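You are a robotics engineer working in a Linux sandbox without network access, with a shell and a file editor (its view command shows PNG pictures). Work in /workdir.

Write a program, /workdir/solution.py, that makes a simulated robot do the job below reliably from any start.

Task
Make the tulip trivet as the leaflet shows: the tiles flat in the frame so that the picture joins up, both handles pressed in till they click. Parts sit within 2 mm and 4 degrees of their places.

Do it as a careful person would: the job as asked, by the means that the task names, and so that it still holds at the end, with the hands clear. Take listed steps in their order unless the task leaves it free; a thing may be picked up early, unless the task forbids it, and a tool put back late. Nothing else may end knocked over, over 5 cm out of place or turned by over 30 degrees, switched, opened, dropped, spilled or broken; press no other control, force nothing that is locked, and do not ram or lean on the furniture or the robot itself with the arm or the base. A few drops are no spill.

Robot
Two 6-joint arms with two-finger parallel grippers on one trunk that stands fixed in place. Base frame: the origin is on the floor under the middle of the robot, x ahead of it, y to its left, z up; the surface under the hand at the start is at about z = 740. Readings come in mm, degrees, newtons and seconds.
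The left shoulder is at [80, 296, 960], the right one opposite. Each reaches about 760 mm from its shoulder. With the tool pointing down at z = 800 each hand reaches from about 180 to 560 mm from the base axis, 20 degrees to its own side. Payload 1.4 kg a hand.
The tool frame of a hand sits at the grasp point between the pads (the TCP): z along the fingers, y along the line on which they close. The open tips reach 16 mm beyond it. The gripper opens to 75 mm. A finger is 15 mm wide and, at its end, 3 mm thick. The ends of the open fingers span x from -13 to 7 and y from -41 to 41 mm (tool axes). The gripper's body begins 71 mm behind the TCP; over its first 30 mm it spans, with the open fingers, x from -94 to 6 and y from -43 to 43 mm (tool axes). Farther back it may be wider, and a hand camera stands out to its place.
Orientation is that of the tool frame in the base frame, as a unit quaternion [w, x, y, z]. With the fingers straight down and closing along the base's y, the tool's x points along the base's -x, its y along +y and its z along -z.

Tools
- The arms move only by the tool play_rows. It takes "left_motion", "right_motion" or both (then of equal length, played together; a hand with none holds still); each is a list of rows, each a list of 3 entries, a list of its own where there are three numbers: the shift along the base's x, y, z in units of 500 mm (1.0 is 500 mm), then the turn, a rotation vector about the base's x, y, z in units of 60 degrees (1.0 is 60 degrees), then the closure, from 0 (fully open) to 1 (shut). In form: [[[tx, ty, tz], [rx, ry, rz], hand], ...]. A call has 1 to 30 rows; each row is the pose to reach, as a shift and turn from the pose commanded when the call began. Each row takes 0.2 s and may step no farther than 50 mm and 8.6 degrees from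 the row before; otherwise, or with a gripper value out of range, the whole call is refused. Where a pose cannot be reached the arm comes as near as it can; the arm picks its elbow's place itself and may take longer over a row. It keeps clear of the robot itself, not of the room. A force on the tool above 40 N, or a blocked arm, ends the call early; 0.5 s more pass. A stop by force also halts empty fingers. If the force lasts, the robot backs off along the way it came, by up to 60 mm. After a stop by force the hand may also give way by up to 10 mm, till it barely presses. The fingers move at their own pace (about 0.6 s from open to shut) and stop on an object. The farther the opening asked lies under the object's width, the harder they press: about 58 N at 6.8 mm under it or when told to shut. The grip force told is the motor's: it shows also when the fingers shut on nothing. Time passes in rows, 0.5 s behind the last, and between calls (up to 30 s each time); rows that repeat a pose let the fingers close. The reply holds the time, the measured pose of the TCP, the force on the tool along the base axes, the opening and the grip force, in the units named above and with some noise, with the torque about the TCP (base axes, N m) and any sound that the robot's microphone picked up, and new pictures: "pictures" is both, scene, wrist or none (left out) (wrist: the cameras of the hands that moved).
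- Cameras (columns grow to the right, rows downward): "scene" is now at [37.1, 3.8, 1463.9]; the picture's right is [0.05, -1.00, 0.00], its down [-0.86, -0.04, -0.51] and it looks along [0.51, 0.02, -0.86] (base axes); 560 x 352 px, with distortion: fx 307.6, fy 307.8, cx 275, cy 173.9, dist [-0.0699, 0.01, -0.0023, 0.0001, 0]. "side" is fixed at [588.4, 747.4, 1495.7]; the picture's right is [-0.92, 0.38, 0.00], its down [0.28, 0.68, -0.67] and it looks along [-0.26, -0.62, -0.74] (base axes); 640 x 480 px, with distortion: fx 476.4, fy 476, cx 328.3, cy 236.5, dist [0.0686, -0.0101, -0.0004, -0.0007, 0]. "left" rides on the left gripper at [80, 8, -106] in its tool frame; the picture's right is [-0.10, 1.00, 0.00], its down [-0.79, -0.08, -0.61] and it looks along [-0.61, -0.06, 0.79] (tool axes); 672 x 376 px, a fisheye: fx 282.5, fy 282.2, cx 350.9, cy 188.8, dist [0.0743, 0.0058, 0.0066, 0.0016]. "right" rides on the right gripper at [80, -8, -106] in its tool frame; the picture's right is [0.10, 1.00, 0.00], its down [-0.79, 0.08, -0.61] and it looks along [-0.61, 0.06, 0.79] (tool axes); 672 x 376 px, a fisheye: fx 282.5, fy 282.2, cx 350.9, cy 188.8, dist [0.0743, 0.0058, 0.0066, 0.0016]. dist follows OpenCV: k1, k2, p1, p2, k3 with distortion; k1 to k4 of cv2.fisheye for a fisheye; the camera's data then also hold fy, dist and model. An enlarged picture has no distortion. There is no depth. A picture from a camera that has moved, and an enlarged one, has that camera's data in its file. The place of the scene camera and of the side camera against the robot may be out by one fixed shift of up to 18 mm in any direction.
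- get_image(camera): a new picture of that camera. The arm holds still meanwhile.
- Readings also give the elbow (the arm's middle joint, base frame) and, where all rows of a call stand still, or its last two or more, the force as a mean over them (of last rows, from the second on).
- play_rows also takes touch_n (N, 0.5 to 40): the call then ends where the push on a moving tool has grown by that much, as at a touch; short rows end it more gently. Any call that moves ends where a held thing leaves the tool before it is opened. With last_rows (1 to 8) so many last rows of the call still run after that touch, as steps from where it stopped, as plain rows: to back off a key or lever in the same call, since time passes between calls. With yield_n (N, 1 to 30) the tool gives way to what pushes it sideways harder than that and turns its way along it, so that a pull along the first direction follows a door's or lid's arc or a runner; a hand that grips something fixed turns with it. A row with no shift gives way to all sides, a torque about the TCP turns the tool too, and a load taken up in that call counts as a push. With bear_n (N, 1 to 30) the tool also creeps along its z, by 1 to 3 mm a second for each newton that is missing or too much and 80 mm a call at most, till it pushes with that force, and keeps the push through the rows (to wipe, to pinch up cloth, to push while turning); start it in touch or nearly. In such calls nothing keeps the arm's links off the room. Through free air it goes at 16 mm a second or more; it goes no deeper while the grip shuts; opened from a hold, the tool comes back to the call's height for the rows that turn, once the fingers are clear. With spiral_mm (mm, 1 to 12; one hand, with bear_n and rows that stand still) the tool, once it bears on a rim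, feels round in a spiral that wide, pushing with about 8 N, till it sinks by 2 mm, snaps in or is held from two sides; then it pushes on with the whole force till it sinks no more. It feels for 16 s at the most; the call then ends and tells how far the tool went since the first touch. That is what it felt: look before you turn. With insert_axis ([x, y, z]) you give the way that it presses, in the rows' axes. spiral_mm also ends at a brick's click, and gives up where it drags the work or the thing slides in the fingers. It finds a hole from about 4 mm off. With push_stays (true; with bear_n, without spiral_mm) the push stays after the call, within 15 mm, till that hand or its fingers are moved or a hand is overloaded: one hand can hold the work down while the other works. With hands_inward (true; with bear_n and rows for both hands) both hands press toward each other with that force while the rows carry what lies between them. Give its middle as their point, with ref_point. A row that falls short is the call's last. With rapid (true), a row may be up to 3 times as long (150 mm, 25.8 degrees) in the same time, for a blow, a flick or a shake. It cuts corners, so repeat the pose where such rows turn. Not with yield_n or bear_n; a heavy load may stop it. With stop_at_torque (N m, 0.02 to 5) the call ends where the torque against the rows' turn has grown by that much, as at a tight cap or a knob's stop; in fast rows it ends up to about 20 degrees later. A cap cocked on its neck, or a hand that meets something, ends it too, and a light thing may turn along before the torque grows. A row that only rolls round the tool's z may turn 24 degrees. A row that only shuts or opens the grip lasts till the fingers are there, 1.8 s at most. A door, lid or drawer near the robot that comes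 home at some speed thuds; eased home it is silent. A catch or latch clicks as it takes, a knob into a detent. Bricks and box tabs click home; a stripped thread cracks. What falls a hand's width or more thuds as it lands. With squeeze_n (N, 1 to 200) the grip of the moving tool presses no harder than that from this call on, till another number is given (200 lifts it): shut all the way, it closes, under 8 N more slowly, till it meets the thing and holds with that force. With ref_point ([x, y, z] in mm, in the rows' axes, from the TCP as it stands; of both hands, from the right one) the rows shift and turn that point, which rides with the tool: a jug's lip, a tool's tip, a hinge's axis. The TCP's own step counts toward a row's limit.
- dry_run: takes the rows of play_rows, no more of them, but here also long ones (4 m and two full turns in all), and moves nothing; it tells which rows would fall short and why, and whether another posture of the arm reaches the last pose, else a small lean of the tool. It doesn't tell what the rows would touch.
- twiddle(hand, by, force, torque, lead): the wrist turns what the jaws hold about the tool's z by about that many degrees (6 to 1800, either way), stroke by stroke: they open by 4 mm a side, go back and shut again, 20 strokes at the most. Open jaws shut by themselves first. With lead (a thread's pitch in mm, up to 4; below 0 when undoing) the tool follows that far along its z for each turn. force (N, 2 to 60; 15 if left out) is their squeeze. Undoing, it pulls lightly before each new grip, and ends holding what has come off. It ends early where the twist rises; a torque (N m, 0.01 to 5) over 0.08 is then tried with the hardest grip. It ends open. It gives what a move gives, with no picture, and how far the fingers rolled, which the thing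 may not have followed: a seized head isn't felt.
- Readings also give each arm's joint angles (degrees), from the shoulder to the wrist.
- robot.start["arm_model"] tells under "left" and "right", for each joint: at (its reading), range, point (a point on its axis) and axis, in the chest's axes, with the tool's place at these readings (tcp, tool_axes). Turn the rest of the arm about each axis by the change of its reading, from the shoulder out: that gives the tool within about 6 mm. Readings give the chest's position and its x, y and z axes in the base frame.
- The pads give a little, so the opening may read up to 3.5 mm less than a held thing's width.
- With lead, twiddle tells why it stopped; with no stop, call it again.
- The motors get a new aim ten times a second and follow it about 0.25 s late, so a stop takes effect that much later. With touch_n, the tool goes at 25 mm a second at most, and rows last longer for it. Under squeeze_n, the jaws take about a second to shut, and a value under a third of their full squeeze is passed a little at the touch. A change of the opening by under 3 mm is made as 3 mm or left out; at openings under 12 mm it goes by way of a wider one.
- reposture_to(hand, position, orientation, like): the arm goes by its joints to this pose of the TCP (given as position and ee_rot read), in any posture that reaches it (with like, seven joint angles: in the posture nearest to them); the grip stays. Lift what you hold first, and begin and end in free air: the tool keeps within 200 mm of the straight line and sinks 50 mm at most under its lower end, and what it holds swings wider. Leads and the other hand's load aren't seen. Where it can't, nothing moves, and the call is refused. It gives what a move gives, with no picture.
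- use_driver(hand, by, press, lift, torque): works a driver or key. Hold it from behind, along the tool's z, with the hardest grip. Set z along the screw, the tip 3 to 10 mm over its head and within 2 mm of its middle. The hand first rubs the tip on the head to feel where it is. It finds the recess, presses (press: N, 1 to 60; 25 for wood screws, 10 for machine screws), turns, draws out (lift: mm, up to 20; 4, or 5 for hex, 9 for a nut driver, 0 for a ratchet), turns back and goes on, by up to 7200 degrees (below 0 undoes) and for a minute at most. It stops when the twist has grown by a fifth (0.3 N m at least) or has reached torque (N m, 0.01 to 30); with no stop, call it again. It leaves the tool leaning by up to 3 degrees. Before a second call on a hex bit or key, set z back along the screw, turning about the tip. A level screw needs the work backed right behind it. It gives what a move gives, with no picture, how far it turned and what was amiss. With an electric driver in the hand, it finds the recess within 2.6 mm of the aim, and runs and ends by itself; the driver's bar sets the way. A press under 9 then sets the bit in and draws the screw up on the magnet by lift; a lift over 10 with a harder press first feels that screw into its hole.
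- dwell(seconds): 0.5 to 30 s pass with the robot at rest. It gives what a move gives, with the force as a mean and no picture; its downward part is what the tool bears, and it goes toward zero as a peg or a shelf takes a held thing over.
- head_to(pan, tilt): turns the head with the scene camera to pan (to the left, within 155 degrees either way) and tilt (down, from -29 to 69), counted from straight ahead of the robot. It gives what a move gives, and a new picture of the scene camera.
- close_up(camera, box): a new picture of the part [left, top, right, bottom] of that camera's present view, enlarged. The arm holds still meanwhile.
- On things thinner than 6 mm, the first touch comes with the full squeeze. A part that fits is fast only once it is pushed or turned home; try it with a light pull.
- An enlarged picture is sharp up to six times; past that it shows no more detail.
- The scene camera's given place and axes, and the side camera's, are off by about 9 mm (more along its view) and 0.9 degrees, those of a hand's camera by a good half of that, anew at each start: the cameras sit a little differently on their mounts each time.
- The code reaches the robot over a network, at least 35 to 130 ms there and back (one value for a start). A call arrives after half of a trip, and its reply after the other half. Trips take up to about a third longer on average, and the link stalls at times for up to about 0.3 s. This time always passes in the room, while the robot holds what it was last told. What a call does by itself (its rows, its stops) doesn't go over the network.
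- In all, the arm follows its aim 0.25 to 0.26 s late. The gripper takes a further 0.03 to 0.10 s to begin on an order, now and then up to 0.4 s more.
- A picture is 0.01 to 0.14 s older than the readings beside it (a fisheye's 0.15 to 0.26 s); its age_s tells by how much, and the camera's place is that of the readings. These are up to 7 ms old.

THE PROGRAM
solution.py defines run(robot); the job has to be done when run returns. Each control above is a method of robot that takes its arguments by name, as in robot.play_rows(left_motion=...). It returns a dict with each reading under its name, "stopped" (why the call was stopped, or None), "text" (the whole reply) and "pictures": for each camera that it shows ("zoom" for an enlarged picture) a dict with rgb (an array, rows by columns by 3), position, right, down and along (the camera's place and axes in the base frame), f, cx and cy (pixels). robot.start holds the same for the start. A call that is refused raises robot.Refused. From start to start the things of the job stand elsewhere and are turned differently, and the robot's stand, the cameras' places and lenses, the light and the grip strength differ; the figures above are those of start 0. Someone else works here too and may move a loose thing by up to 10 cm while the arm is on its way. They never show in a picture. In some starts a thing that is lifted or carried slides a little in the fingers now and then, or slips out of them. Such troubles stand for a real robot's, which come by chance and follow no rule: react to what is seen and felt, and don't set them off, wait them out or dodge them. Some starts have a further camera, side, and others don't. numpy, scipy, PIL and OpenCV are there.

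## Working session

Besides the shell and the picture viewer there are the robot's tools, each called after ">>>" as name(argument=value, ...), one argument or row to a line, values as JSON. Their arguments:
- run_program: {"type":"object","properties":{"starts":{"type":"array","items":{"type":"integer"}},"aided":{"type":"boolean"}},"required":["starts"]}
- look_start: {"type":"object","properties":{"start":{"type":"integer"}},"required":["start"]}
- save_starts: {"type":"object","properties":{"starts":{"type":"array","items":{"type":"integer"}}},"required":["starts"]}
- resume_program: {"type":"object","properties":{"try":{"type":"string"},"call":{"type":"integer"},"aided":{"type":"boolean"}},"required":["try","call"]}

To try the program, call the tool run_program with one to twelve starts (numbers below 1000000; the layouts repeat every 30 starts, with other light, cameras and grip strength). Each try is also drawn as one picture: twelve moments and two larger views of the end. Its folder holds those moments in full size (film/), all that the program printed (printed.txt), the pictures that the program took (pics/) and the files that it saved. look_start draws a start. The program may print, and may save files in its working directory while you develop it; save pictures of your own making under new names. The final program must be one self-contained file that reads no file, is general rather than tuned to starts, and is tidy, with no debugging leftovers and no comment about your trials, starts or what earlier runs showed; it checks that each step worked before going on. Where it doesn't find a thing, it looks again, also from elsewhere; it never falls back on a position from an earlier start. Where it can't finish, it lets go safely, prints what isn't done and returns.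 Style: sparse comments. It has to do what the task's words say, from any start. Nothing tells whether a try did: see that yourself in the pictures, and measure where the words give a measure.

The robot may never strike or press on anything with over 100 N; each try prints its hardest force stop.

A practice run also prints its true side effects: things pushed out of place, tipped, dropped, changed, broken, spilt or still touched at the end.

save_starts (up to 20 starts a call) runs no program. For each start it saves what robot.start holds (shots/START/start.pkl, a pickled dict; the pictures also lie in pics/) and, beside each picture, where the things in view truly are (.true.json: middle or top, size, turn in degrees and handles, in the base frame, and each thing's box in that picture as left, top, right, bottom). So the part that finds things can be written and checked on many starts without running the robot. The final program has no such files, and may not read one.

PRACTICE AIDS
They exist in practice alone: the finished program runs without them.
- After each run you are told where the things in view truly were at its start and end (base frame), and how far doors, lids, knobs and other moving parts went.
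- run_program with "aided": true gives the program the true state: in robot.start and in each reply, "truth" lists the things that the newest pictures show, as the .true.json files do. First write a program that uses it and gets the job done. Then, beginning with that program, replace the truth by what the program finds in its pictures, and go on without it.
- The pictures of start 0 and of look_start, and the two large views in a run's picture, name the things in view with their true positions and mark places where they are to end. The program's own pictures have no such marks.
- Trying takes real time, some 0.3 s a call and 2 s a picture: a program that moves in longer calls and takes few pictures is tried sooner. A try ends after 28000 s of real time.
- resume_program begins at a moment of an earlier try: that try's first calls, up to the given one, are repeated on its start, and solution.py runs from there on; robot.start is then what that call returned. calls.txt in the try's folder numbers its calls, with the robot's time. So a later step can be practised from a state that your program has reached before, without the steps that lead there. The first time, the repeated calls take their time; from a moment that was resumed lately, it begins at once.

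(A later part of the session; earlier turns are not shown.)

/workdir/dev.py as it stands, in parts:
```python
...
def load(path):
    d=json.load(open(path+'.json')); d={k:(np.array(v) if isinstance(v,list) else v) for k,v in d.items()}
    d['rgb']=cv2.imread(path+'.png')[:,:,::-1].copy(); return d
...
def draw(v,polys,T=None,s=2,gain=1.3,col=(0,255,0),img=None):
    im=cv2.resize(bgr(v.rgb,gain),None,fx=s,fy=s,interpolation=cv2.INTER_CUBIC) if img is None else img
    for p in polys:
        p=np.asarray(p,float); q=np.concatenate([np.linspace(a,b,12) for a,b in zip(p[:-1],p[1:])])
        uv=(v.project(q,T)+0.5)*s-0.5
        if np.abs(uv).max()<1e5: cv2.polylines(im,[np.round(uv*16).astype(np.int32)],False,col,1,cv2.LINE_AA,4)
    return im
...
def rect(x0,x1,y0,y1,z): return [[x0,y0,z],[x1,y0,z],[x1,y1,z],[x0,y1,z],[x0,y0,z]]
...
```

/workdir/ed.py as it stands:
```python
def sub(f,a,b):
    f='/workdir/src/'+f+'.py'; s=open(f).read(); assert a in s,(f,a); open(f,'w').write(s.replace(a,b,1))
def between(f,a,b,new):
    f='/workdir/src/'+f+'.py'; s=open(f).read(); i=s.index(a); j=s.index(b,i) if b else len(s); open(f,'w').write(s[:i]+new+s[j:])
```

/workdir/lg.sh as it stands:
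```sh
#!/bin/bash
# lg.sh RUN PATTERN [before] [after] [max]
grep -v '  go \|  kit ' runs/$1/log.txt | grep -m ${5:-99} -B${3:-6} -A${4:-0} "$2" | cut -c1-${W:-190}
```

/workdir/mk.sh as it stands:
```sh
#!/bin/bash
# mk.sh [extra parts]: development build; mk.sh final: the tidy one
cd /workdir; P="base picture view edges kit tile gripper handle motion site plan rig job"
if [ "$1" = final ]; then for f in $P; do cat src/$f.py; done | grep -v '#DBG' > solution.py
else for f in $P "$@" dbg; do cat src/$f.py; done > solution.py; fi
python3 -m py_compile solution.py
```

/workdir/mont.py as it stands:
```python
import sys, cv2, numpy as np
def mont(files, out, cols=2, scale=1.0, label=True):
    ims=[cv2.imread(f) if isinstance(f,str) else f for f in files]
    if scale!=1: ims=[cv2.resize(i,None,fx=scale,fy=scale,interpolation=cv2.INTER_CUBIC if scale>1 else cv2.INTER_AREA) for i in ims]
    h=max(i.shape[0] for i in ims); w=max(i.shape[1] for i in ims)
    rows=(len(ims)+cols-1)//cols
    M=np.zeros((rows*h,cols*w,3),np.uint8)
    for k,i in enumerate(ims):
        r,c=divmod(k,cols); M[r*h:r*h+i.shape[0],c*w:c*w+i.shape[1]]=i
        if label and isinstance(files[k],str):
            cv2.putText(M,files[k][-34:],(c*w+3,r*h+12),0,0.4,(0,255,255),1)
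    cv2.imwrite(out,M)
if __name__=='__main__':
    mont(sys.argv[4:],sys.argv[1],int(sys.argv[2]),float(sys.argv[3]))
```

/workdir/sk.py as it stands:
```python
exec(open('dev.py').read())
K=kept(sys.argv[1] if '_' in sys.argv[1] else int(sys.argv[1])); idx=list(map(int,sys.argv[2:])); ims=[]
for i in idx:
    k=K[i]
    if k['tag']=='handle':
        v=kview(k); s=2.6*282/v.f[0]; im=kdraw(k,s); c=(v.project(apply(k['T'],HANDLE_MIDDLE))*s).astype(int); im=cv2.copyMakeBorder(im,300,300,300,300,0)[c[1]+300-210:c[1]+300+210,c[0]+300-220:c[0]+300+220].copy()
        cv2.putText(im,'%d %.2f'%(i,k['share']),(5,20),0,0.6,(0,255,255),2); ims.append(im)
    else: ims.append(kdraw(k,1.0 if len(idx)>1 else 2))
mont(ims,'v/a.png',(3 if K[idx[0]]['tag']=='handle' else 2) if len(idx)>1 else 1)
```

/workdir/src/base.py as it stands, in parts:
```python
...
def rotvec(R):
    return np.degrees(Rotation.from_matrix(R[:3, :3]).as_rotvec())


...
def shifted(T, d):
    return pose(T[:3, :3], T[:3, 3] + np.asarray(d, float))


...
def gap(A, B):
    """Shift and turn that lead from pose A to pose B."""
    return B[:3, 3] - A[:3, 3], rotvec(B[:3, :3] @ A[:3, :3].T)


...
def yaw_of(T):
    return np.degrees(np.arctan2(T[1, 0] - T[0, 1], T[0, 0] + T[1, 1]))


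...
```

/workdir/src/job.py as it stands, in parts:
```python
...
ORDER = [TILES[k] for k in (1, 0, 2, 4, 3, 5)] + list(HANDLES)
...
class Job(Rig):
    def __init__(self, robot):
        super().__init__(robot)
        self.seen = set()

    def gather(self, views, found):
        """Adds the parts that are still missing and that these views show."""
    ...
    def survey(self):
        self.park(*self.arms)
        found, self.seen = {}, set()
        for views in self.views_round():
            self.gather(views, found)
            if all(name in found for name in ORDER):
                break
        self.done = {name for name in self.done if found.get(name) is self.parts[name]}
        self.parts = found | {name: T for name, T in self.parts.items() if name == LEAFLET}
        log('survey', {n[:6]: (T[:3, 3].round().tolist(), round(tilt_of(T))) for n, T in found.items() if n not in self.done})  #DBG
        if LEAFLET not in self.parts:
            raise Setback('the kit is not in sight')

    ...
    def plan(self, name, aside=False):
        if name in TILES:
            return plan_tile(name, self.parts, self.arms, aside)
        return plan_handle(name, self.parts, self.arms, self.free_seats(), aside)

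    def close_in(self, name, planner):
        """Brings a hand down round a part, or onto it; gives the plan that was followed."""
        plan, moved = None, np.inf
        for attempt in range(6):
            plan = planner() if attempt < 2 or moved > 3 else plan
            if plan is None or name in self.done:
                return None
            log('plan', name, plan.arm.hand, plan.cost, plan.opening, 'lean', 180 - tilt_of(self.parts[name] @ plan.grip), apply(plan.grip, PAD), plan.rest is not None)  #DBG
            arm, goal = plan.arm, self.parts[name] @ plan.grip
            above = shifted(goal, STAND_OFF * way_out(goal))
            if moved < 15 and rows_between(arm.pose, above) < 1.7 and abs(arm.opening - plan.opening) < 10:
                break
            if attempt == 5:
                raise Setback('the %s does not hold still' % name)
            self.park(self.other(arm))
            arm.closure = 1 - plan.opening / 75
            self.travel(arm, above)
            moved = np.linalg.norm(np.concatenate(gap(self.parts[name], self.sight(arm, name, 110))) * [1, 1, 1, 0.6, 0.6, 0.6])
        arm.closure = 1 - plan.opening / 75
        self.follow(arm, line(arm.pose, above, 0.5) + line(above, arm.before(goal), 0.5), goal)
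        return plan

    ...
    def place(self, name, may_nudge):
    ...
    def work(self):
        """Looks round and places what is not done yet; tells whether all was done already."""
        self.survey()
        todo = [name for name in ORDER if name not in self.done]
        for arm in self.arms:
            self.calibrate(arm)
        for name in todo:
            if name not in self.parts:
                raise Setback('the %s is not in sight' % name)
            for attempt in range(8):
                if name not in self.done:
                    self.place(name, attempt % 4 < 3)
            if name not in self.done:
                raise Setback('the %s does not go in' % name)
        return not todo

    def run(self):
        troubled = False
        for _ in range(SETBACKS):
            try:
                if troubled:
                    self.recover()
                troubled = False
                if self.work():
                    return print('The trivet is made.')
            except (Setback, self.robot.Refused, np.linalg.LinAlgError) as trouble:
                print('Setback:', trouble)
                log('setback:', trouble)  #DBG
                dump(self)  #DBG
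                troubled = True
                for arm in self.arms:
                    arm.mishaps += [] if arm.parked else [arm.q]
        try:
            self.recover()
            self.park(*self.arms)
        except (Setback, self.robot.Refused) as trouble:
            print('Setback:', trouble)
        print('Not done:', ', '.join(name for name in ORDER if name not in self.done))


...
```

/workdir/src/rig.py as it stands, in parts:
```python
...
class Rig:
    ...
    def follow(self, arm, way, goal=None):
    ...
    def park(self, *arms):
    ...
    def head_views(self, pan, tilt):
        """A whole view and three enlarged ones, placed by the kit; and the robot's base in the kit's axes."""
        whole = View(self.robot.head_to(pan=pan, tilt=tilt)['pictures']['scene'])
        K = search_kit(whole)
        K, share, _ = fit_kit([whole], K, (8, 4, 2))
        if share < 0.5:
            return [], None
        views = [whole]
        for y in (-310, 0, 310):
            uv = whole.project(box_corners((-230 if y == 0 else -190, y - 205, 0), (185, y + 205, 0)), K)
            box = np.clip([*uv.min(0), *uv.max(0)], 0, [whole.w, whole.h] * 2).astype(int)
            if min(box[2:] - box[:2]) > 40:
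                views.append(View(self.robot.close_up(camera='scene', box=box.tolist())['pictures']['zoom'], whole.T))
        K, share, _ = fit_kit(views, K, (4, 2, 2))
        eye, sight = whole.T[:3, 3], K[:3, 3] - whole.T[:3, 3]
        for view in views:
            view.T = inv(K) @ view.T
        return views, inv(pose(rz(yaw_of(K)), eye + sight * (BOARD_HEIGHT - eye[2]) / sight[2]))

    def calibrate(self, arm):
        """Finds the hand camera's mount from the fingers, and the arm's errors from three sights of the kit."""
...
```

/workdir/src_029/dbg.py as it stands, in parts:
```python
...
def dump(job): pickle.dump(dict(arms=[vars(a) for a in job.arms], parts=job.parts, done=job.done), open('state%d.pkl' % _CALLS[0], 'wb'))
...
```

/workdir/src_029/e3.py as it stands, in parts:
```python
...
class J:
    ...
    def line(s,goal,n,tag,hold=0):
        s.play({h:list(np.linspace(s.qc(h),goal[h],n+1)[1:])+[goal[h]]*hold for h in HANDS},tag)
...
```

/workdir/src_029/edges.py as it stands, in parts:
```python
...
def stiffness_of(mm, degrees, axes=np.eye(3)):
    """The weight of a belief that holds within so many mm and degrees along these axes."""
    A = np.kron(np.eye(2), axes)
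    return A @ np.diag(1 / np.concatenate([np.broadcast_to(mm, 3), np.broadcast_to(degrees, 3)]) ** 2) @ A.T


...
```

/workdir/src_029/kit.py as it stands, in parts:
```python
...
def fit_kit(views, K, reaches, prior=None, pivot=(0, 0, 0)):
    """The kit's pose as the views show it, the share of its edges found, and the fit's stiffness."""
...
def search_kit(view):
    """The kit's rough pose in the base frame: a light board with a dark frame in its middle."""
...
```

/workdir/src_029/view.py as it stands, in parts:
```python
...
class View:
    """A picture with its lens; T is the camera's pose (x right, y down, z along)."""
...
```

```bash
cd /workdir; tail -n 70 runs/035_start76/log.txt | cut -c1-200 | head -50; echo; ./lg.sh 035_start63 'setback:' 12 14 | cut -c1-190
```

```text
409 216   spot one-leaf 0.96 [2.04 9.6 -5.8] [1.57 8.0 1.87]
414 216   base [-0.77 5.2 0.00] [0.00 0.00 -1.42]
414 216 survey {'red tu': ([26.0, -8.0, 24.0], 4), 'purple': ([26.0, -68.0, 25.0], 6), 'stem': ([-32.0, -6.0, 24.0], 3), 'one-le': ([-32.0, -68.0, 25.0], 8)}
416 216   go left [0.08 0.89 1.16] [-0.02 -0.01 0.10] [0.04 -0.29 -0.52 0.07 -0.23 -0.18] [0.00 0.00 0.00] False
417 216   kit left 0.95 [-0.32 -0.20 -0.21] [0.08 -0.08 -0.05] [0.30 2.00 0.18 0.05 0.14 0.05]
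417 218   spot red tulip 0.98 [2.84 8.2 -5.1] [2.12 3.9 1.26]
417 218 plan purple tulip right 5.80 60.00 lean 24.13 [0.00 0.00 -2.64] False
420 218   go right [-1.95 -0.11 -2.53] [-0.01 0.63 0.12] [0.01 -0.27 -0.16 -0.14 -0.03 -0.06] [0.00 0.00 0.00] False
421 218   kit right 0.76 [0.45 -0.05 0.12] [-0.04 0.03 -0.04] [0.44 0.23 0.25 0.04 0.19 0.07]
421 220   spot purple tulip 0.96 [3.7 10.2 -6.8] [4.2 4.0 2.47]
421 220 plan stem right 8.78 60.00 lean 17.88 [-0.00 -16.0 1.16] False
423 220   go right [1.03 0.17 0.95] [-0.30 -0.42 0.14] [0.01 -0.38 -0.16 -0.25 -0.15 -0.07] [0.00 0.00 0.00] False
424 220   kit right 0.94 [-0.35 0.41 0.78] [0.16 -0.19 -0.15] [0.32 0.41 0.21 0.09 0.19 0.04]
424 222   spot stem 0.95 [3.7 5.6 -3.8] [2.29 -1.27 1.39]
424 222 plan one-leaf right 3.62 60.00 lean 27.60 [0.00 0.00 -2.64] False
425 222   go right [-1.28 -0.27 -0.77] [0.06 0.45 -0.07] [-0.04 -0.37 -0.08 -0.27 0.03 -0.11] [0.00 0.00 0.00] False
426 222   kit right 0.83 [0.46 -0.13 0.11] [-0.12 0.12 0.13] [0.14 0.17 0.24 0.03 0.08 0.05]
426 224   spot one-leaf 0.96 [2.14 9.8 -5.6] [1.62 8.3 1.94]
431 224   base [-0.58 5.2 0.00] [0.00 0.00 -1.43]
431 224 survey {'red tu': ([26.0, -8.0, 24.0], 4), 'purple': ([26.0, -68.0, 25.0], 6), 'stem': ([-32.0, -6.0, 24.0], 3), 'one-le': ([-31.0, -68.0, 25.0], 8)}
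433 224   go left [0.05 -0.64 -1.94] [-0.11 0.25 -0.17] [0.00 -0.20 -0.59 0.05 -0.23 -0.18] [0.00 0.00 0.00] False
434 224   kit left 0.95 [-0.10 -0.03 -0.16] [-0.02 -0.15 0.05] [0.28 2.00 0.18 0.05 0.13 0.05]
434 226   spot red tulip 0.98 [2.61 8.1 -5.1] [2.23 3.7 1.26]
434 226 plan purple tulip right 5.80 60.00 lean 23.95 [0.00 0.00 -2.64] False
437 226   go right [1.80 -0.01 0.75] [-0.01 -0.15 0.01] [-0.02 -0.40 -0.05 -0.42 -0.07 -0.05] [0.00 0.00 0.00] False
438 226   kit right 0.93 [0.84 0.17 0.15] [-0.03 0.19 -0.08] [0.26 0.28 0.25 0.04 0.16 0.06]
438 228   spot purple tulip 0.96 [3.7 10.2 -6.9] [4.2 3.8 2.45]
438 228 plan stem right 8.78 60.00 lean 17.97 [-0.00 -16.0 1.16] False
440 228   go right [1.09 -0.31 1.54] [0.20 -0.21 -0.02] [0.01 -0.49 0.16 -0.48 -0.05 -0.10] [0.00 0.00 0.00] False
441 228   kit right 0.97 [-0.31 0.35 0.40] [0.02 -0.19 -0.20] [0.31 0.42 0.19 0.09 0.18 0.04]
441 230   spot stem 0.95 [3.4 5.8 -3.9] [2.43 -1.55 1.47]
441 230 plan one-leaf right 3.62 60.00 lean 27.42 [0.00 0.00 -2.64] False
442 230   go right [-0.83 -0.54 -0.46] [0.15 -0.09 -0.06] [0.06 -0.41 0.16 -0.46 -0.08 -0.14] [0.00 0.00 0.00] False
443 230   kit right 0.84 [0.42 -0.25 -0.42] [-0.00 0.05 0.08] [0.12 0.16 0.19 0.03 0.08 0.05]
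443 232   spot one-leaf 0.96 [1.84 9.6 -5.8] [1.56 8.1 1.95]
448 232   base [-0.65 5.3 0.00] [0.00 0.00 -1.43]
448 232 survey {'red tu': ([26.0, -8.0, 24.0], 4), 'purple': ([26.0, -68.0, 25.0], 6), 'stem': ([-32.0, -6.0, 24.0], 3), 'one-le': ([-32.0, -68.0, 25.0], 8)}
450 232   go left [0.32 -0.87 3.9] [-0.05 -0.40 -0.12] [-0.01 -0.38 -0.43 -0.00 -0.11 -0.14] [0.00 0.00 0.00] False
451 232   kit left 0.96 [-0.28 -0.32 0.37] [-0.06 -0.09 0.02] [0.31 1.97 0.19 0.06 0.14 0.05]
451 234   spot red tulip 0.98 [2.69 8.2 -5.3] [1.98 3.8 1.24]
451 234 plan purple tulip right 5.23 60.00 lean 14.27 [0.00 0.00 -3.6] False
454 234   go right [-0.02 0.68 0.93] [0.08 -0.08 -0.03] [0.07 -0.32 -0.06 -0.28 -0.10 -0.11] [0.00 0.00 0.00] False
455 234   kit right 0.83 [0.56 -0.26 -0.25] [0.04 0.26 -0.02] [0.24 0.24 0.20 0.04 0.15 0.05]
455 236   spot purple tulip 0.96 [3.7 10.3 -6.5] [4.0 4.0 2.35]
455 236 plan stem right 8.78 60.00 lean 17.96 [-0.00 -16.0 1.16] False
457 236   go right [-0.01 -0.94 -0.71] [-0.20 -0.03 0.07] [0.05 -0.28 -0.04 -0.30 -0.11 -0.07] [0.00 0.00 0.00] False
458 236   kit right 0.94 [-0.50 0.38 0.40] [0.07 -0.09 -0.10] [0.30 0.41 0.20 0.08 0.18 0.04]
458 238   spot stem 0.95 [3.5 5.8 -4.0] [2.26 -1.63 1.41]
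458 238 plan one-leaf right 3.62 60.00 lean 27.45 [0.00 0.00 -2.64] False
459 238   go right [-1.74 -0.22 -2.00] [-0.08 0.31 0.15] [0.06 -0.29 -0.09 -0.28 -0.04 -0.13] [0.00 0.00 0.00] False

247 135   spot 1 second handle 0.88 False [0.91 4.6 1.75] [2.21 0.49 -0.28]
247 135 plan second handle left 6.11 24.00 lean 35.00 [32.0 -0.88 -16.1] False
250 137   spot 1 second handle 0.80 False [0.66 -1.53 -1.32] [-3.7 1.95 -2.98]
250 137   at grip [-1.63 -3.0 -0.99] [3.9 -2.17 2.91]
253 139   spot 1 second handle 0.78 False [-1.93 0.04 -0.41] [0.79 -1.75 3.5]
253 139   at grip [3.7 2.33 1.54] [-0.60 1.09 -3.5]
256 141   spot 1 second handle 0.77 False [1.28 0.03 0.28] [-0.56 1.12 -2.32]
256 141   at grip [-1.48 -2.30 -0.60] [0.55 -1.18 2.51]
259 143   spot 1 second handle 0.77 False [-0.51 -0.56 0.39] [0.13 -0.27 0.58]
259 143   at grip [-0.67 0.78 -0.96] [-0.15 0.18 -0.47]
260 143   gripped 6.90 54.20
263 145   spot 1 second handle 0.76 False [1.76 -15.2 1.86] [-94.1 -13.7 -3.9]
263 145 setback: the second handle cannot be handed over as it is held
268 147   spot 1 second handle 0.64 False [-0.83 0.24 -0.06] [3.4 1.89 -1.30]
277 147   base [0.42 0.62 0.00] [0.00 0.00 -0.15]
277 147 survey {'second': ([-164.0, 44.0, 8.0], 104)}
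277 147 plan second handle left 5.67 24.00 lean 20.00 [-26.6 -1.28 -5.4] False
281 149   spot 1 second handle 0.69 False [-1.95 3.0 -3.9] [4.7 41.5 1.17]
281 149 plan second handle left 4.54 24.00 lean 0.00 [-25.5 -3.0 -3.7] False
284 151   spot 1 second handle 0.95 False [7.3 -2.18 -8.8] [-6.6 4.6 -4.4]
284 151 plan second handle left 4.33 24.00 lean 0.00 [-25.8 -3.0 -3.4] False
287 153   spot 1 second handle 0.87 False [0.59 -1.56 -0.02] [1.84 1.19 0.17]
287 153   at grip [0.46 -0.33 2.21] [-2.28 -1.43 -0.16]
291 155   spot 1 second handle 0.87 False [0.01 0.18 -0.14] [0.89 0.66 -0.20]
291 155   at grip [-0.80 1.02 1.17] [-0.77 -0.53 0.03]
292 155   gripped 7.30 54.20
295 157   spot 1 second handle 0.90 False [0.73 7.3 9.2] [-2.96 10.2 -4.9]
295 157 setback: the second handle cannot be handed over as it is held
299 159   spot 1 second handle 0.87 False [-0.96 -0.18 -1.34] [0.98 -0.98 -0.05]
308 159   base [0.43 0.64 0.00] [0.00 0.00 -0.15]
308 159 survey {'second': ([-146.0, 131.0, -10.0], 95)}
308 159 plan second handle left 5.00 24.00 lean 0.00 [-32.1 -2.91 -16.1] False
312 161   spot 1 second handle 0.97 False [-0.63 0.82 1.47] [-1.95 1.17 -0.65]
312 161 plan second handle left 3.98 24.00 lean 0.00 [-32.0 -3.3 -16.0] False
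315 163   spot 1 second handle 0.98 False [-0.08 -0.68 -0.20] [-0.38 -0.32 -0.20]
315 163   at grip [0.91 0.91 -0.62] [0.60 0.16 0.43]
316 163   gripped 6.50 54.40
319 165   spot 1 second handle 0.97 False [2.83 -0.23 6.1] [14.5 6.6 -2.24]
323 167   spot 1 second handle 0.76 False [0.05 -0.30 -0.00] [0.44 0.12 -0.60]
327 169   spot 1 second handle 0.90 True [0.12 1.00 1.26] [-0.42 -0.92 0.71]
327 169   at meeting [-1.12 -1.55 -33.8] [0.60 0.04 -0.82] 24.04
330 171   spot 1 second handle 0.99 True [-0.35 0.33 0.55] [0.06 0.14 -0.10]
```

```bash
cd /workdir; cat src/kit.py; grep -n "base\|survey" runs/035_start76/log.txt | cut -c1-220 | head -8; ls runs/035_start76/pics | tail -12
```

```text
# ---------------------------------------------------------------- the kit: board and frame
# All planning is in the kit's axes: origin on the board under the frame's middle, x away from the robot, z up.

BOARD, TABLE, BOARD_HEIGHT = (100.0, 370.0), -13.0, 753.0
FRAME, FRAME_TOP, POCKET_FLOOR, PITCH = (69.0, 127.0), 14.0, 9.0, 58.0
POCKET_HALF, WALL_TOP = 27.6, (27.8, 12.8)
HOLE_X, HOLE_Y = 32.0, 111.0
HOLDER, HOLDERS_AT, HOLDER_TOP = (45.0, 11.0), ((-50.0, 300.0), (-50.0, -305.0)), 12.0


def box_outline(half, eye, z, step, corner, facing, centre=(0, 0)):
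    """Points, tangents and outward directions along those sides of a rectangle that face the eye, or away."""
    pts, dirs, outs = [np.zeros((0, 3))], [np.zeros((0, 3))], [np.zeros((0, 3))]
    for axis, sign in ((0, 1), (0, -1), (1, 1), (1, -1)):
        out, along = sign * np.eye(3)[axis], np.eye(3)[1 - axis]
        n = int(2 * (half[1 - axis] - corner) / step) + 1
        t = np.linspace(-1, 1, n) * (half[1 - axis] - corner)
        p = np.append(centre, z) + out * half[axis] + t[:, None] * along
        sight = eye - p[0]
        if facing == (sight @ out > 0.06 * sight[2]):
            if sight @ out < 0:
                p += 0.5 * (unit(out * sight[2] - UP * (sight @ out)) - out - UP)
            pts.append(p)
            dirs.append(np.tile(along, (n, 1)))
            outs.append(np.tile(out, (n, 1)))
    return np.concatenate(pts), np.concatenate(dirs), np.concatenate(outs)


def hole_outlines(eye):
    """The far rims of the four bores, where the countersink meets the dark."""
    pts, dirs, outs = [], [], []
    for x in (-HOLE_X, HOLE_X):
        for y in (-HOLE_Y, HOLE_Y):
            c = np.array([x, y, FRAME_TOP - 2.0])
            sight = c - eye
            steep = np.hypot(*sight[:2]) < -0.9 * sight[2]
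            a = np.arctan2(sight[1], sight[0]) + np.radians(np.arange(-180, 180, 30) if steep else np.arange(-75, 76, 30))
            out = np.stack([np.cos(a), np.sin(a), 0 * a], 1)
            pts.append(c + 2.5 * out)
            dirs.append(np.cross(UP, out))
            outs.append(out)
    return np.concatenate(pts), np.concatenate(dirs), np.concatenate(outs)


def wall_outlines(eye, focal, offset, z, inward):
    """A line along each pocket wall that faces the eye."""
    pts, dirs, outs = [np.zeros((0, 3))], [np.zeros((0, 3))], [np.zeros((0, 3))]
    for row in (-0.5, 0.5):
        for column in (-1, 0, 1):
            for out in np.array([[1.0, 0, 0], [-1, 0, 0], [0, 1, 0], [0, -1, 0]]):
                along = np.cross(UP, out)
                p = [row * PITCH, column * PITCH, z] + offset * out + np.arange(-21, 22, 6)[:, None] * along
                sight = p - eye
                p = p[4.0 * focal * (sight @ out) / (sight ** 2).sum(1) > 2.0]
                pts.append(p)
                dirs.append(np.tile(along, (len(p), 1)))
                outs.append(np.tile(-out if inward else out, (len(p), 1)))
    return np.concatenate(pts), np.concatenate(dirs), np.concatenate(outs)


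def kit_terms(view, K, reach):
    eye = apply(inv(K), view.T[:3, 3])
    parts = [(box_outline(FRAME, eye, FRAME_TOP - 1.0, 3.0, 21.0, False), onto_board, 1.0, 2.0),
             (box_outline(BOARD, eye, -0.5, 8.0, 4.0, False), off_board, 0.5, 2.0)]
    if reach > 3:
        parts += [(wall_outlines(eye, view.f[0], POCKET_HALF, POCKET_FLOOR + 2.3, True), dark_line, 1.0, 2.0),
                  (box_outline(FRAME, eye, FRAME_TOP / 2, 3.0, 21.0, True), onto_board, 0.4 if reach > 6 else 0.02, 2.0),
                  (box_outline(BOARD, eye, TABLE / 2, 8.0, 4.0, True), off_board, 0.4 if reach > 6 else 0.02, 2.0)]
    else:
        parts += [(box_outline(FRAME, eye, 0.0, 3.0, 21.0, True), rising, 0.5, 2.0),
                  (box_outline(np.subtract(FRAME, 0.45), eye, FRAME_TOP - 0.7, 3.0, 21.0, True), changing, 0.5, 2.0),
                  (box_outline(BOARD, eye, -0.5, 8.0, 4.0, True), falling, 0.3, 2.0),
                  (wall_outlines(eye, view.f[0], POCKET_HALF, POCKET_FLOOR, True), rising, 0.6, 2.0),
                  (wall_outlines(eye, view.f[0], *WALL_TOP, False), rising, 0.6, 2.0),
                  (hole_outlines(eye), rising, 1.0, 0.3)]
    terms, count = [], 0.0
    for (pts, dirs, outs), slope, worth, spread in parts:
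        seen = view.sees(view.project(pts, K), 4)
        if spread < 1:
            seen &= np.linalg.norm(pts - eye, axis=1) < 0.8 * view.f[0]
        if seen.any():
            uv, nor, strength = find_edges(view, K, pts[seen], dirs[seen], outs[seen], reach, slope, spread)
            terms.append((view, pts[seen], uv, nor, worth * np.clip(strength / 0.06 - 0.3, 0, 1)))
            count += worth * seen.sum()
    return terms, count


def fit_kit(views, K, reaches, prior=None, pivot=(0, 0, 0)):
    """The kit's pose as the views show it, the share of its edges found, and the fit's stiffness."""
    for reach in reaches:
        found = [kit_terms(v, K, reach) for v in views]
        terms = [t for f in found for t in f[0]]
        if not terms:
            return K, 0.0, np.zeros((6, 6))
        K, misfit, H = settle(K, terms, max(0.5, reach / 3), prior, pivot)
    weight = np.concatenate([t[4] for t in terms])
    return K, (weight * (np.abs(misfit) < 1.0)).sum() / sum(f[1] for f in found), H


def top_view(view, T, xs, ys):
    """The plane z = 0 of T as seen from above, rows along xs and columns along ys."""
    grid = np.stack([*np.meshgrid(xs, ys, indexing='ij'), np.zeros((len(xs), len(ys)))], -1)
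    uv = view.project(grid, T)
    return view.sample(uv), view.sees(uv)


def search_kit(view):
    """The kit's rough pose in the base frame: a light board with a dark frame in its middle."""
    step = 4.0
    x, y = np.meshgrid(np.arange(-124, 125, step), np.arange(-392, 393, step), indexing='ij')
    board = (np.abs(x) < BOARD[0]) & (np.abs(y) < BOARD[1])
    frame = (np.abs(x) < FRAME[0]) & (np.abs(y) < FRAME[1])
    pattern = (board & ~frame).astype(np.float32)
    xs, ys = np.arange(-380, 381, step), np.arange(-760, 761, step)
    best = (0.0, None)
    for yaw in range(-30, 31, 3):
        T = pose(rz(yaw), [480, 0, BOARD_HEIGHT])
        match = cv2.matchTemplate(np.log(brightness(top_view(view, T, xs, ys)[0])), pattern, cv2.TM_CCOEFF_NORMED)
        _, score, _, (j, i) = cv2.minMaxLoc(match)
        if score > best[0]:
            best = (score, T @ pose(None, [xs[i] - x[0, 0], ys[j] - y[0, 0], 0]))
    return best[1]


LEAFLET, SHEET_HALF, SHEET_UP = 'leaflet', 210.0, unit([1.0, 0.0, 1.9])


def find_leaflet(view):
    """The pose of the middle of the leaflet's foot: a pale sheet that leans back behind the board."""
    foot, side = np.linspace(-200, 200, 21)[:, None] * [0, 1, 0], np.arange(15, 120, 15)[:, None] * SHEET_UP
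    inside, outside = (np.concatenate([foot + (SHEET_UP * d if d > 0 else [d, 0, 0]), side + [0, SHEET_HALF - d, 0],
                                       side - [0, SHEET_HALF - d, 0]]) for d in (5, -7))
    places = np.stack(np.meshgrid(np.arange(110, 260, 4), np.arange(-220, 221, 5), [TABLE]), -1).reshape(-1, 1, 3)
    best = (-np.inf, None)
    for yaw in range(-16, 17, 2):
        a, b = (np.log(view.sample(view.project(places + pts @ rz(-yaw)), 1.0).min(-1) + 10).mean(1) for pts in (inside, outside))
        best = max(best, ((a - b).max(), pose(rz(yaw), places[np.argmax(a - b), 0])), key=lambda fit: fit[0])
    return best[1]
1:  5   0   base [1.82 9.5 0.00] [0.00 0.00 0.40]
2:  5   0 survey {'yellow': ([28.0, -328.0, 9.0], 1), 'red tu': ([-66.0, 228.0, 10.0], 0), 'purple': ([67.0, 369.0, 10.0], 0), 'two-le': ([-44.0, -210.0, 9.0], 1), 'stem': ([61.0, -188.0, 8.0], 0), 'one-le': ([91.0, 217.
323:297 160   base [-0.86 5.5 0.00] [0.00 0.00 -1.45]
324:297 160 survey {'red tu': ([26.0, -8.0, 24.0], 4), 'purple': ([26.0, -68.0, 25.0], 6), 'stem': ([-32.0, -6.0, 24.0], 3), 'one-le': ([-32.0, -68.0, 25.0], 8)}
340:313 168   base [-0.75 5.1 0.00] [0.00 0.00 -1.40]
341:313 168 survey {'red tu': ([26.0, -8.0, 24.0], 4), 'purple': ([26.0, -68.0, 25.0], 6), 'stem': ([-32.0, -6.0, 24.0], 3), 'one-le': ([-32.0, -68.0, 25.0], 8)}
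357:330 176   base [-0.58 5.1 0.00] [0.00 0.00 -1.42]
358:330 176 survey {'red tu': ([26.0, -8.0, 24.0], 4), 'purple': ([26.0, -68.0, 25.0], 6), 'stem': ([-32.0, -6.0, 24.0], 3), 'one-le': ([-31.0, -68.0, 25.0], 7)}
516_zoom.json
516_zoom.png
517_zoom.json
517_zoom.png
520_left.json
520_left.png
524_right.json
524_right.png
527_right.json
527_right.png
529_right.json
529_right.png
```

```bash
cd /workdir; cat src/edges.py; grep -h "  base" runs/029_*/log.txt runs/035_*/log.txt runs/028_*/log.txt | awk '$1>20' | cut -c1-80 | awk '{print $4,$5,$9}' | tr '\n' ';'
```

```text
# ---------------------------------------------------------------- fitting models to edges

def brightness(rgb):
    return rgb @ np.array([0.3, 0.55, 0.15], np.float32) + 8.0


def paleness(rgb):
    """High on the board's yellow wood and low on the frame's red wood, in light and in shade."""
    return np.log(rgb + 8.0) @ np.array([-1.0, 2.0, -1.0], np.float32)


def find_edges(view, T, pts, dirs, outs, reach, slope, spread=2.0):
    """Looks across each model edge for the picture's edge.

    slope maps colour profiles (inside to outside) to an edge strength between their samples.
    Gives the pixels found, the normals and the strengths.
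    """
    uv = view.project(pts, T)
    tan = view.project(pts + 0.3 * dirs, T) - uv
    tan /= np.linalg.norm(tan, axis=1, keepdims=True) + 1e-9
    nor = np.stack([-tan[:, 1], tan[:, 0]], 1)
    nor *= np.where(((view.project(pts + 0.3 * outs, T) - uv) * nor).sum(1) < 0, -1, 1)[:, None]
    step = 0.5 if reach < 8 else 1.0
    s = np.arange(-reach - 2 * step, reach + 2.1 * step, step)
    grid = uv[:, None] + s[None, :, None] * nor[:, None]
    rgb = sum(view.sample(grid + t * spread * tan[:, None], 0.7 * step / 0.5) for t in (-1, -0.5, 0, 0.5, 1)) / 5
    g = slope(rgb) / step
    mid = (s[1:] + s[:-1]) / 2
    peak = (g[:, 1:-1] >= g[:, :-2]) & (g[:, 1:-1] >= g[:, 2:]) & view.sees(grid[:, 1:-2])
    k = np.argmax(np.where(peak, g[:, 1:-1], 0) * (1 - 0.5 * (mid[1:-1] / (reach + step)) ** 2), 1) + 1
    i = np.arange(len(pts))
    a, b, c = g[i, k - 1], g[i, k], g[i, k + 1]
    at = mid[k] + step * np.clip(0.5 * (a - c) / np.minimum(a - 2 * b + c, -1e-9), -0.5, 0.5)
    return uv + at[:, None] * nor, nor, np.where(peak[i, k - 1], np.maximum(b, 0), 0) * view.sees(uv)


def rising(rgb):
    light = brightness(rgb)
    if rgb.shape[1] > 22:
        return np.diff(np.log(light), axis=1)
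    return np.diff(light, axis=1) / light.mean(1, keepdims=True)


def falling(rgb):
    return -rising(rgb)


def changing(rgb):
    return np.linalg.norm(np.diff(rgb, axis=1), axis=2) / (1.7 * brightness(rgb).mean(1, keepdims=True))


def onto_board(rgb):
    tint = 3.0 * np.diff(cv2.GaussianBlur(paleness(rgb), (7, 1), 1.0), axis=1)
    return tint if rgb.shape[1] > 22 else np.sqrt(np.maximum(tint, 0) * changing(rgb))


def off_board(rgb):
    return np.sqrt(np.maximum(onto_board(rgb[:, ::-1])[:, ::-1] + 0.01, 0) * np.maximum(falling(rgb), 0))


def dark_line(rgb):
    light = np.log(brightness(rgb))
    light = (light[:, 1:] + light[:, :-1]) / 2
    hollow = cv2.morphologyEx(light, cv2.MORPH_BLACKHAT, np.ones((1, 11), np.uint8), borderType=cv2.BORDER_REPLICATE)
    return 0.4 * cv2.GaussianBlur(hollow, (7, 1), 1.2)


def stiffness_of(mm, degrees, axes=np.eye(3)):
    """The weight of a belief that holds within so many mm and degrees along these axes."""
    A = np.kron(np.eye(2), axes)
    return A @ np.diag(1 / np.concatenate([np.broadcast_to(mm, 3), np.broadcast_to(degrees, 3)]) ** 2) @ A.T


def settle(T, terms, sigma, prior=None, pivot=(0, 0, 0), rounds=4):
    """Robust pose that puts model points on the edges found.

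    terms: (view, points, pixels, normals, weights); prior: (pose, stiffness).
    """
    P = pose(None, pivot)
    steps = np.diag([0.1] * 3 + [0.05] * 3)

    def misfit(M):
        return np.concatenate([((v.project(p, M) - uv) * n).sum(1) for v, p, uv, n, _ in terms])

    def moved(x):
        return nudged(T @ P, x) @ inv(P)

    weight = np.concatenate([t[4] for t in terms])
    for k in range(rounds):
        r = misfit(T)
        J = np.stack([(misfit(moved(d)) - r) / d.sum() for d in steps], 1)
        s = sigma * (2.0 if k == 0 else 1.0)
        w = weight / (1 + (r / s) ** 2) ** 2 / s ** 2
        H, g = J.T @ (J * w[:, None]) + 1e-3 * np.eye(6), J.T @ (w * r)
        if prior is not None:
            H, g = H + prior[1], g + prior[1] @ np.concatenate(gap(prior[0] @ P, T @ P))
        T = moved(-np.linalg.solve(H, g))
    return T, misfit(T), H
[0.44 1.53 -0.20];[0.49 1.78 -0.21];[-0.04 -0.62 0.06];[0.03 -0.08 0.01];[0.03 -0.24 0.02];[0.03 -0.08 0.00];[0.16 -0.14 -0.01];[-0.10 -0.10 0.00];[-0.07 -0.15 0.01];[-0.10 -0.03 0.00];[0.19 0.28 -0.00];[0.21 0.23 0.00];[-0.30 -1.66 0.19];[-1.02 1.57 -0.08];[-0.07 -1.94 0.13];[-0.05 -1.91 0.12];[-0.02 -1.80 0.11];[-0.00 0.14 -0.02];[0.00 0.05 -0.01];[-0.00 0.09 -0.01];[-0.03 -0.20 0.01];[0.03 -0.21 0.01];[-0.05 0.07 -0.01];[-0.81 -0.07 0.00];[-0.79 -0.02 -0.00];[-0.99 -1.26 0.15];[0.02 0.07 -0.00];[0.03 0.03 0.00];[0.07 -0.02 0.01];[0.08 0.06 -0.00];[-0.12 0.26 -0.02];[0.05 -0.13 -0.00];[0.42 0.62 -0.15];[0.43 0.64 -0.15];[0.46 0.94 -0.18];[-0.86 5.5 -1.45];[-0.75 5.1 -1.40];[-0.58 5.1 -1.42];[-0.57 5.2 -1.42];[-0.63 5.2 -1.42];[-0.78 5.1 -1.41];[-0.58 5.2 -1.43];[-0.77 5.2 -1.42];[-0.58 5.2 -1.43];[-0.65 5.3 -1.43];[-0.77 5.2 -1.42];[0.31 -0.82 0.04];[-0.14 -0.10 0.01];[5.8 3.3 -0.09];[-5.0 -2.39 -0.11];[-1.20 0.27 0.15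];[-0.04 -0.15 0.01];[0.06 -0.15 0.01];[0.03 0.28 -0.02];[0.02 0.05 0.00];[-0.16 -0.69 0.06];[-0.33 -0.64 0.04];[0.05 2.05 -0.14];[-0.03 0.53 0.05];[0.36 1.43 -0.13];[-0.57 -0.16 0.02];[-0.37 -0.32 0.02];[-0.54 0.02 -0.00];[-0.47 0.16 -0.01];[0.03 -0.14 0.00];[0.05 0.03 -0.01];[-0.11 2.61 0.07];[3.3 -4.5 0.02];[-2.95 0.77 -0.04];[-0.00 -1.32 0.08];
```

```bash
cd /workdir; ls runs/035_start76/pics | grep -E "scene|zoom" | grep png | tail -8; cat > /tmp/t.py <<'E'
exec(open('dev.py').read())
import os
d='runs/035_start76/pics/'
fs=sorted(f[:-4] for f in os.listdir(d) if f.endswith('.png'))
sc=[f for f in fs if 'scene' in f]
f=sc[-1]; i=fs.index(f); print(fs[i:i+4])
whole=View(load(d+f)); K=search_kit(whole); print(K[:3,3],yaw_of(K))
K,share,_=fit_kit([whole],K,(8,4,2)); print(K[:3,3],rotvec(K),share)
views=[whole]+[View(load(d+g),whole.T) for g in fs[i+1:i+4]]
K1=K
K,share,_=fit_kit(views,K,(4,2,2)); print(K[:3,3],rotvec(K),share)
polys=[rect(-69,69,-127,127,13),rect(-100,100,-370,370,0)]+[rect(x-27,x+27,y-27,y+27,15) for x in (-29,29) for y in (-58,0,58)]
ims=[draw(v,polys,K,s=1.5) for v in views]
print([i.shape for i in ims])
cv2.imwrite('v/a.png',mont(ims,2))
E
python3 /tmp/t.py
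```

```text
497_scene.png
498_zoom.png
499_zoom.png
500_zoom.png
514_scene.png
515_zoom.png
516_zoom.png
517_zoom.png
['514_scene', '515_zoom', '516_zoom', '517_zoom']
[496.  -8. 753.] 0.0
[504.44  -5.77 743.01] [ 2.01 -5.04  0.97] 0.8567576150216079
[505.62  -5.86 742.95] [ 1.9  -3.79  1.03] 0.7219744485522073
[(528, 840, 3), (525, 840, 3), (525, 840, 3), (525, 840, 3)]Traceback (most recent call last):
  File "/tmp/t.py", line 15, in <module>
    cv2.imwrite('v/a.png',mont(ims,2))
                          ~~~~^^^^^^^
  File "/workdir/mont.py", line 12, in mont
    cv2.imwrite(out,M)
    ~~~~~~~~~~~^^^^^^^
cv2.error: OpenCV(4.12.0) :-1: error: (-5:Bad argument) in function 'imwrite'
> Overload resolution failed:
>  - Expected 'filename' to be a str or path-like object
>  - Expected 'filename' to be a str or path-like object
```

```bash
cd /workdir; cat mont.py; sed -i "s|cv2.imwrite('v/a.png',mont(ims,2))|cv2.imwrite('v/a.png',np.vstack([np.hstack([ims[0][:525],ims[2]]),np.hstack([ims[1],ims[3]])]))|" /tmp/t.py; python3 /tmp/t.py >/dev/null
```

```text
import sys, cv2, numpy as np
def mont(files, out, cols=2, scale=1.0, label=True):
    ims=[cv2.imread(f) if isinstance(f,str) else f for f in files]
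    if scale!=1: ims=[cv2.resize(i,None,fx=scale,fy=scale,interpolation=cv2.INTER_CUBIC if scale>1 else cv2.INTER_AREA) for i in ims]
    h=max(i.shape[0] for i in ims); w=max(i.shape[1] for i in ims)
    rows=(len(ims)+cols-1)//cols
    M=np.zeros((rows*h,cols*w,3),np.uint8)
    for k,i in enumerate(ims):
        r,c=divmod(k,cols); M[r*h:r*h+i.shape[0],c*w:c*w+i.shape[1]]=i
        if label and isinstance(files[k],str):
            cv2.putText(M,files[k][-34:],(c*w+3,r*h+12),0,0.4,(0,255,255),1)
    cv2.imwrite(out,M)
if __name__=='__main__':
    mont(sys.argv[4:],sys.argv[1],int(sys.argv[2]),float(sys.argv[3]))
```

View /workdir/v/a.png

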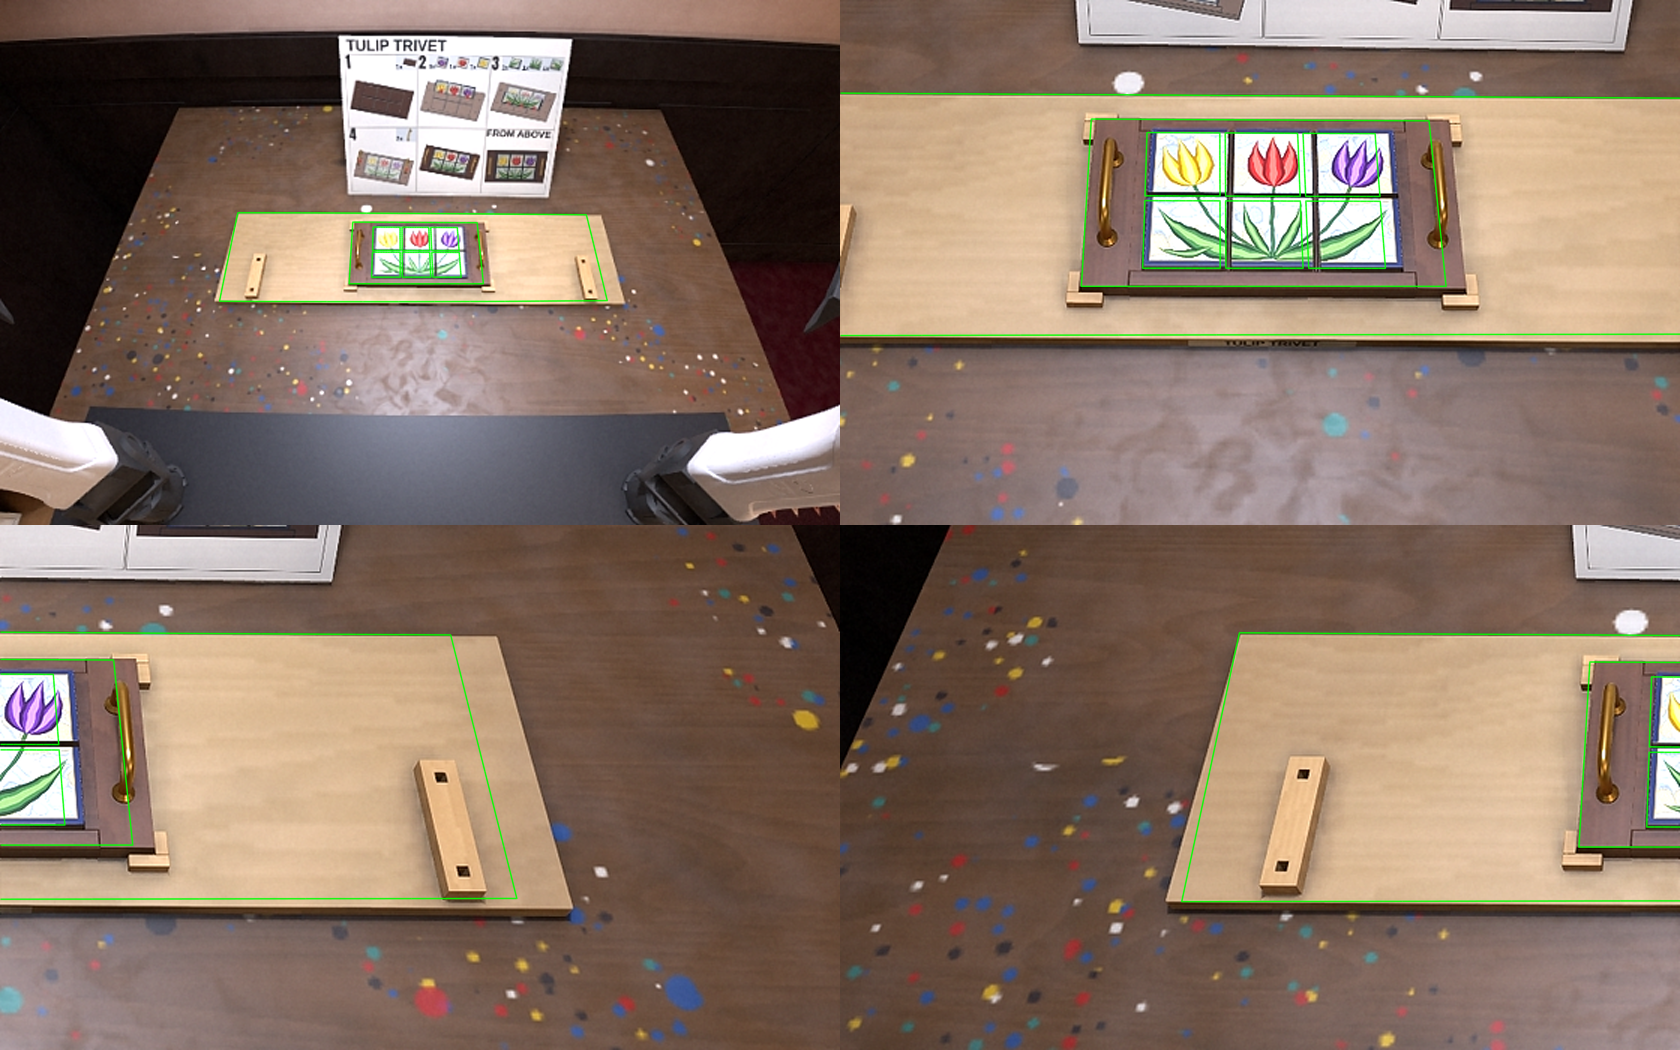

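```bash
cd /workdir; cat > /tmp/t.py <<'E'
exec(open('dev.py').read())
import os
from multiprocessing import Pool
def sets(d):
    fs=sorted(f[:-4] for f in os.listdir(d) if f.endswith('.png'))
    out=[]
    for i,f in enumerate(fs):
        if 'scene' in f and i+3<len(fs) and all('zoom' in g for g in fs[i+1:i+4]): out.append([d+g for g in fs[i:i+4]])
    return out[:1]+out[1:][-3:]
def one(d):
    res=[]
    for fs in sets(d):
        whole=View(load(fs[0])); K0=search_kit(whole); eye=whole.T[:3,3]
        views=[whole]+[View(load(g),whole.T) for g in fs[1:]]
        r=[]
        K,s0,_=fit_kit([whole],K0,(8,4,2)); K,s,_=fit_kit(views,K,(4,2,2)); r.append((K,s0,s))
        fits=[]
        for k in (0,-0.035,0.035):
            S=shifted(K0,k*(K0[:3,3]-eye)); fits.append(fit_kit([whole],S,(8,4,2),(S,stiffness_of(50,0.3))))
        K,s0,_=max(fits,key=lambda f:f[1]); K,s,_=fit_kit(views,K,(4,2,2)); r.append((K,s0,s,[round(f[1],2) for f in fits]))
        res.append((fs[0],r))
    return res
if __name__=='__main__':
    ds=sorted(d for p in ('028','029','035','027','026') for d in glob.glob('runs/%s_*/pics/'%p))
    allr=Pool(8).map(one,ds); pickle.dump(allr,open('/tmp/hv.pkl','wb'))
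    for res in allr:
        for f,r in res:
            g=gap(r[0][0],r[1][0]); g0=[gap(res[0][1][k][0],r[k][0]) for k in (0,1)]
            n=lambda g:(round(float(np.linalg.norm(g[0])),1),round(float(np.linalg.norm(g[1])),1))
            if max(n(g0[0])[0],n(g0[1])[0],n(g)[0])>2.5 or r[1][2]<0.8: print(f[5:],'old %.2f %.2f'%r[0][1:3],n(g0[0]),'new %.2f %.2f'%r[1][1:3],r[1][3],n(g0[1]),'z %.0f'%r[1][0][2,3],rotvec(r[1][0]).round(1),'diff',n(g))
    print(sum(map(len,allr)))
E
nproc; time python3 /tmp/t.py
```

```text
2
028_start31/pics/150_scene old 0.97 0.98 (5.5, 0.3) new 0.99 0.98 [np.float64(0.99), np.float64(0.99), np.float64(0.99)] (5.5, 0.3) z 760 [1.  0.2 0.1] diff (0.0, 0.0)
028_start36/pics/346_scene old 0.81 0.83 (3.3, 0.5) new 0.90 0.83 [np.float64(0.9), np.float64(0.9), np.float64(0.9)] (3.3, 0.5) z 759 [ 0.4  0.4 -0. ] diff (0.1, 0.0)
028_start41/pics/066_scene old 0.92 0.97 (4.4, 0.2) new 0.93 0.97 [np.float64(0.93), np.float64(0.93), np.float64(0.93)] (4.4, 0.2) z 768 [-0.2  0.5 -0.4] diff (0.0, 0.0)
035_start76/pics/480_scene old 0.86 0.73 (43.6, 4.5) new 0.96 0.90 [np.float64(0.96), np.float64(0.96), np.float64(0.76)] (0.2, 0.1) z 779 [-0.1 -0.2 -0.4] diff (43.4, 4.5)
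035_start76/pics/497_scene old 0.86 0.73 (43.5, 4.4) new 0.97 0.91 [np.float64(0.97), np.float64(0.97), np.float64(0.76)] (0.2, 0.1) z 779 [-0.1 -0.2 -0.4] diff (43.3, 4.5)
035_start76/pics/514_scene old 0.86 0.72 (43.6, 4.3) new 0.96 0.90 [np.float64(0.96), np.float64(0.96), np.float64(0.76)] (0.2, 0.1) z 779 [-0.1 -0.2 -0.4] diff (43.4, 4.3)
117
real	0m38.457s
user	1m13.924s
sys	0m0.766s
```

```bash
cd /workdir; python3 - <<'E'
from ed import *
sub('rig', '''        K = search_kit(whole)
        K, share, _ = fit_kit([whole], K, (8, 4, 2))
''', '''        K = search_kit(whole)
        starts = [shifted(K, k * (K[:3, 3] - whole.T[:3, 3])) for k in (0, -0.035, 0.035)]
        K, share, _ = max((fit_kit([whole], S, (8, 4, 2), (S, stiffness_of(50, 0.3))) for S in starts), key=lambda fit: fit[1])
''')
sub('job', "        self.seen = set()\n\n", "        self.seen, self.touched = set(), False\n\n")
sub('job', "        found, self.seen = {}, set()\n", "        found, self.seen, self.touched = {}, set(), False\n")
sub('job', '''        arm.closure = 1 - plan.opening / 75
        self.follow(arm, line(arm.pose, above''', '''        arm.closure, self.touched = 1 - plan.opening / 75, True
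        self.follow(arm, line(arm.pose, above''')
sub('job', "tells whether all was done already.", "tells whether all was found in place.")
sub('job', '''        todo = [name for name in ORDER if name not in self.done]
        for arm in self.arms:
            self.calibrate(arm)
        for name in todo:
''', '''        for name in [name for name in ORDER if name not in self.done]:
            for arm in self.arms:
                self.calibrate(arm)
''')
sub('job', "        return not todo\n", "        self.park(*self.arms)\n        return not self.touched\n")
sub('job', "print('Not done:', ', '.join(name for name in ORDER if name not in self.done))", "print('Not done:', ', '.join(name for name in ORDER if name not in self.done) or 'the last check')")
E
./mk.sh; sed -n 236,248p runs/035_start63/log.txt >/dev/null; grep -n "second" runs/035_start63/log.txt | head -8 | cut -c1-330; python3 sk.py 035_start63 134 136 142 144 148 150 154 156
```

```text
2:  5   0 survey {'yellow': ([95.0, -291.0, 9.0], 1), 'red tu': ([-116.0, 232.0, 8.0], 18), 'purple': ([109.0, 314.0, 7.0], 18), 'one-le': ([45.0, 204.0, 10.0], 1), 'stem': ([107.0, -176.0, 9.0], 21), 'two-le': ([73.0, -381.0, 8.0], 16), 'first ': ([-50.0, -340.0, 4.0], 91), 'second': ([-58.0, 390.0, -10.0], 125)}
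279:244 133 plan second handle left 7.88 24.00 lean 35.00 [32.0 -0.78 -16.2] False
282:247 135   spot 1 second handle 0.88 False [0.91 4.6 1.75] [2.21 0.49 -0.28]
283:247 135 plan second handle left 6.11 24.00 lean 35.00 [32.0 -0.88 -16.1] False
286:250 137   spot 1 second handle 0.80 False [0.66 -1.53 -1.32] [-3.7 1.95 -2.98]
290:253 139   spot 1 second handle 0.78 False [-1.93 0.04 -0.41] [0.79 -1.75 3.5]
294:256 141   spot 1 second handle 0.77 False [1.28 0.03 0.28] [-0.56 1.12 -2.32]
298:259 143   spot 1 second handle 0.77 False [-0.51 -0.56 0.39] [0.13 -0.27 0.58]
```

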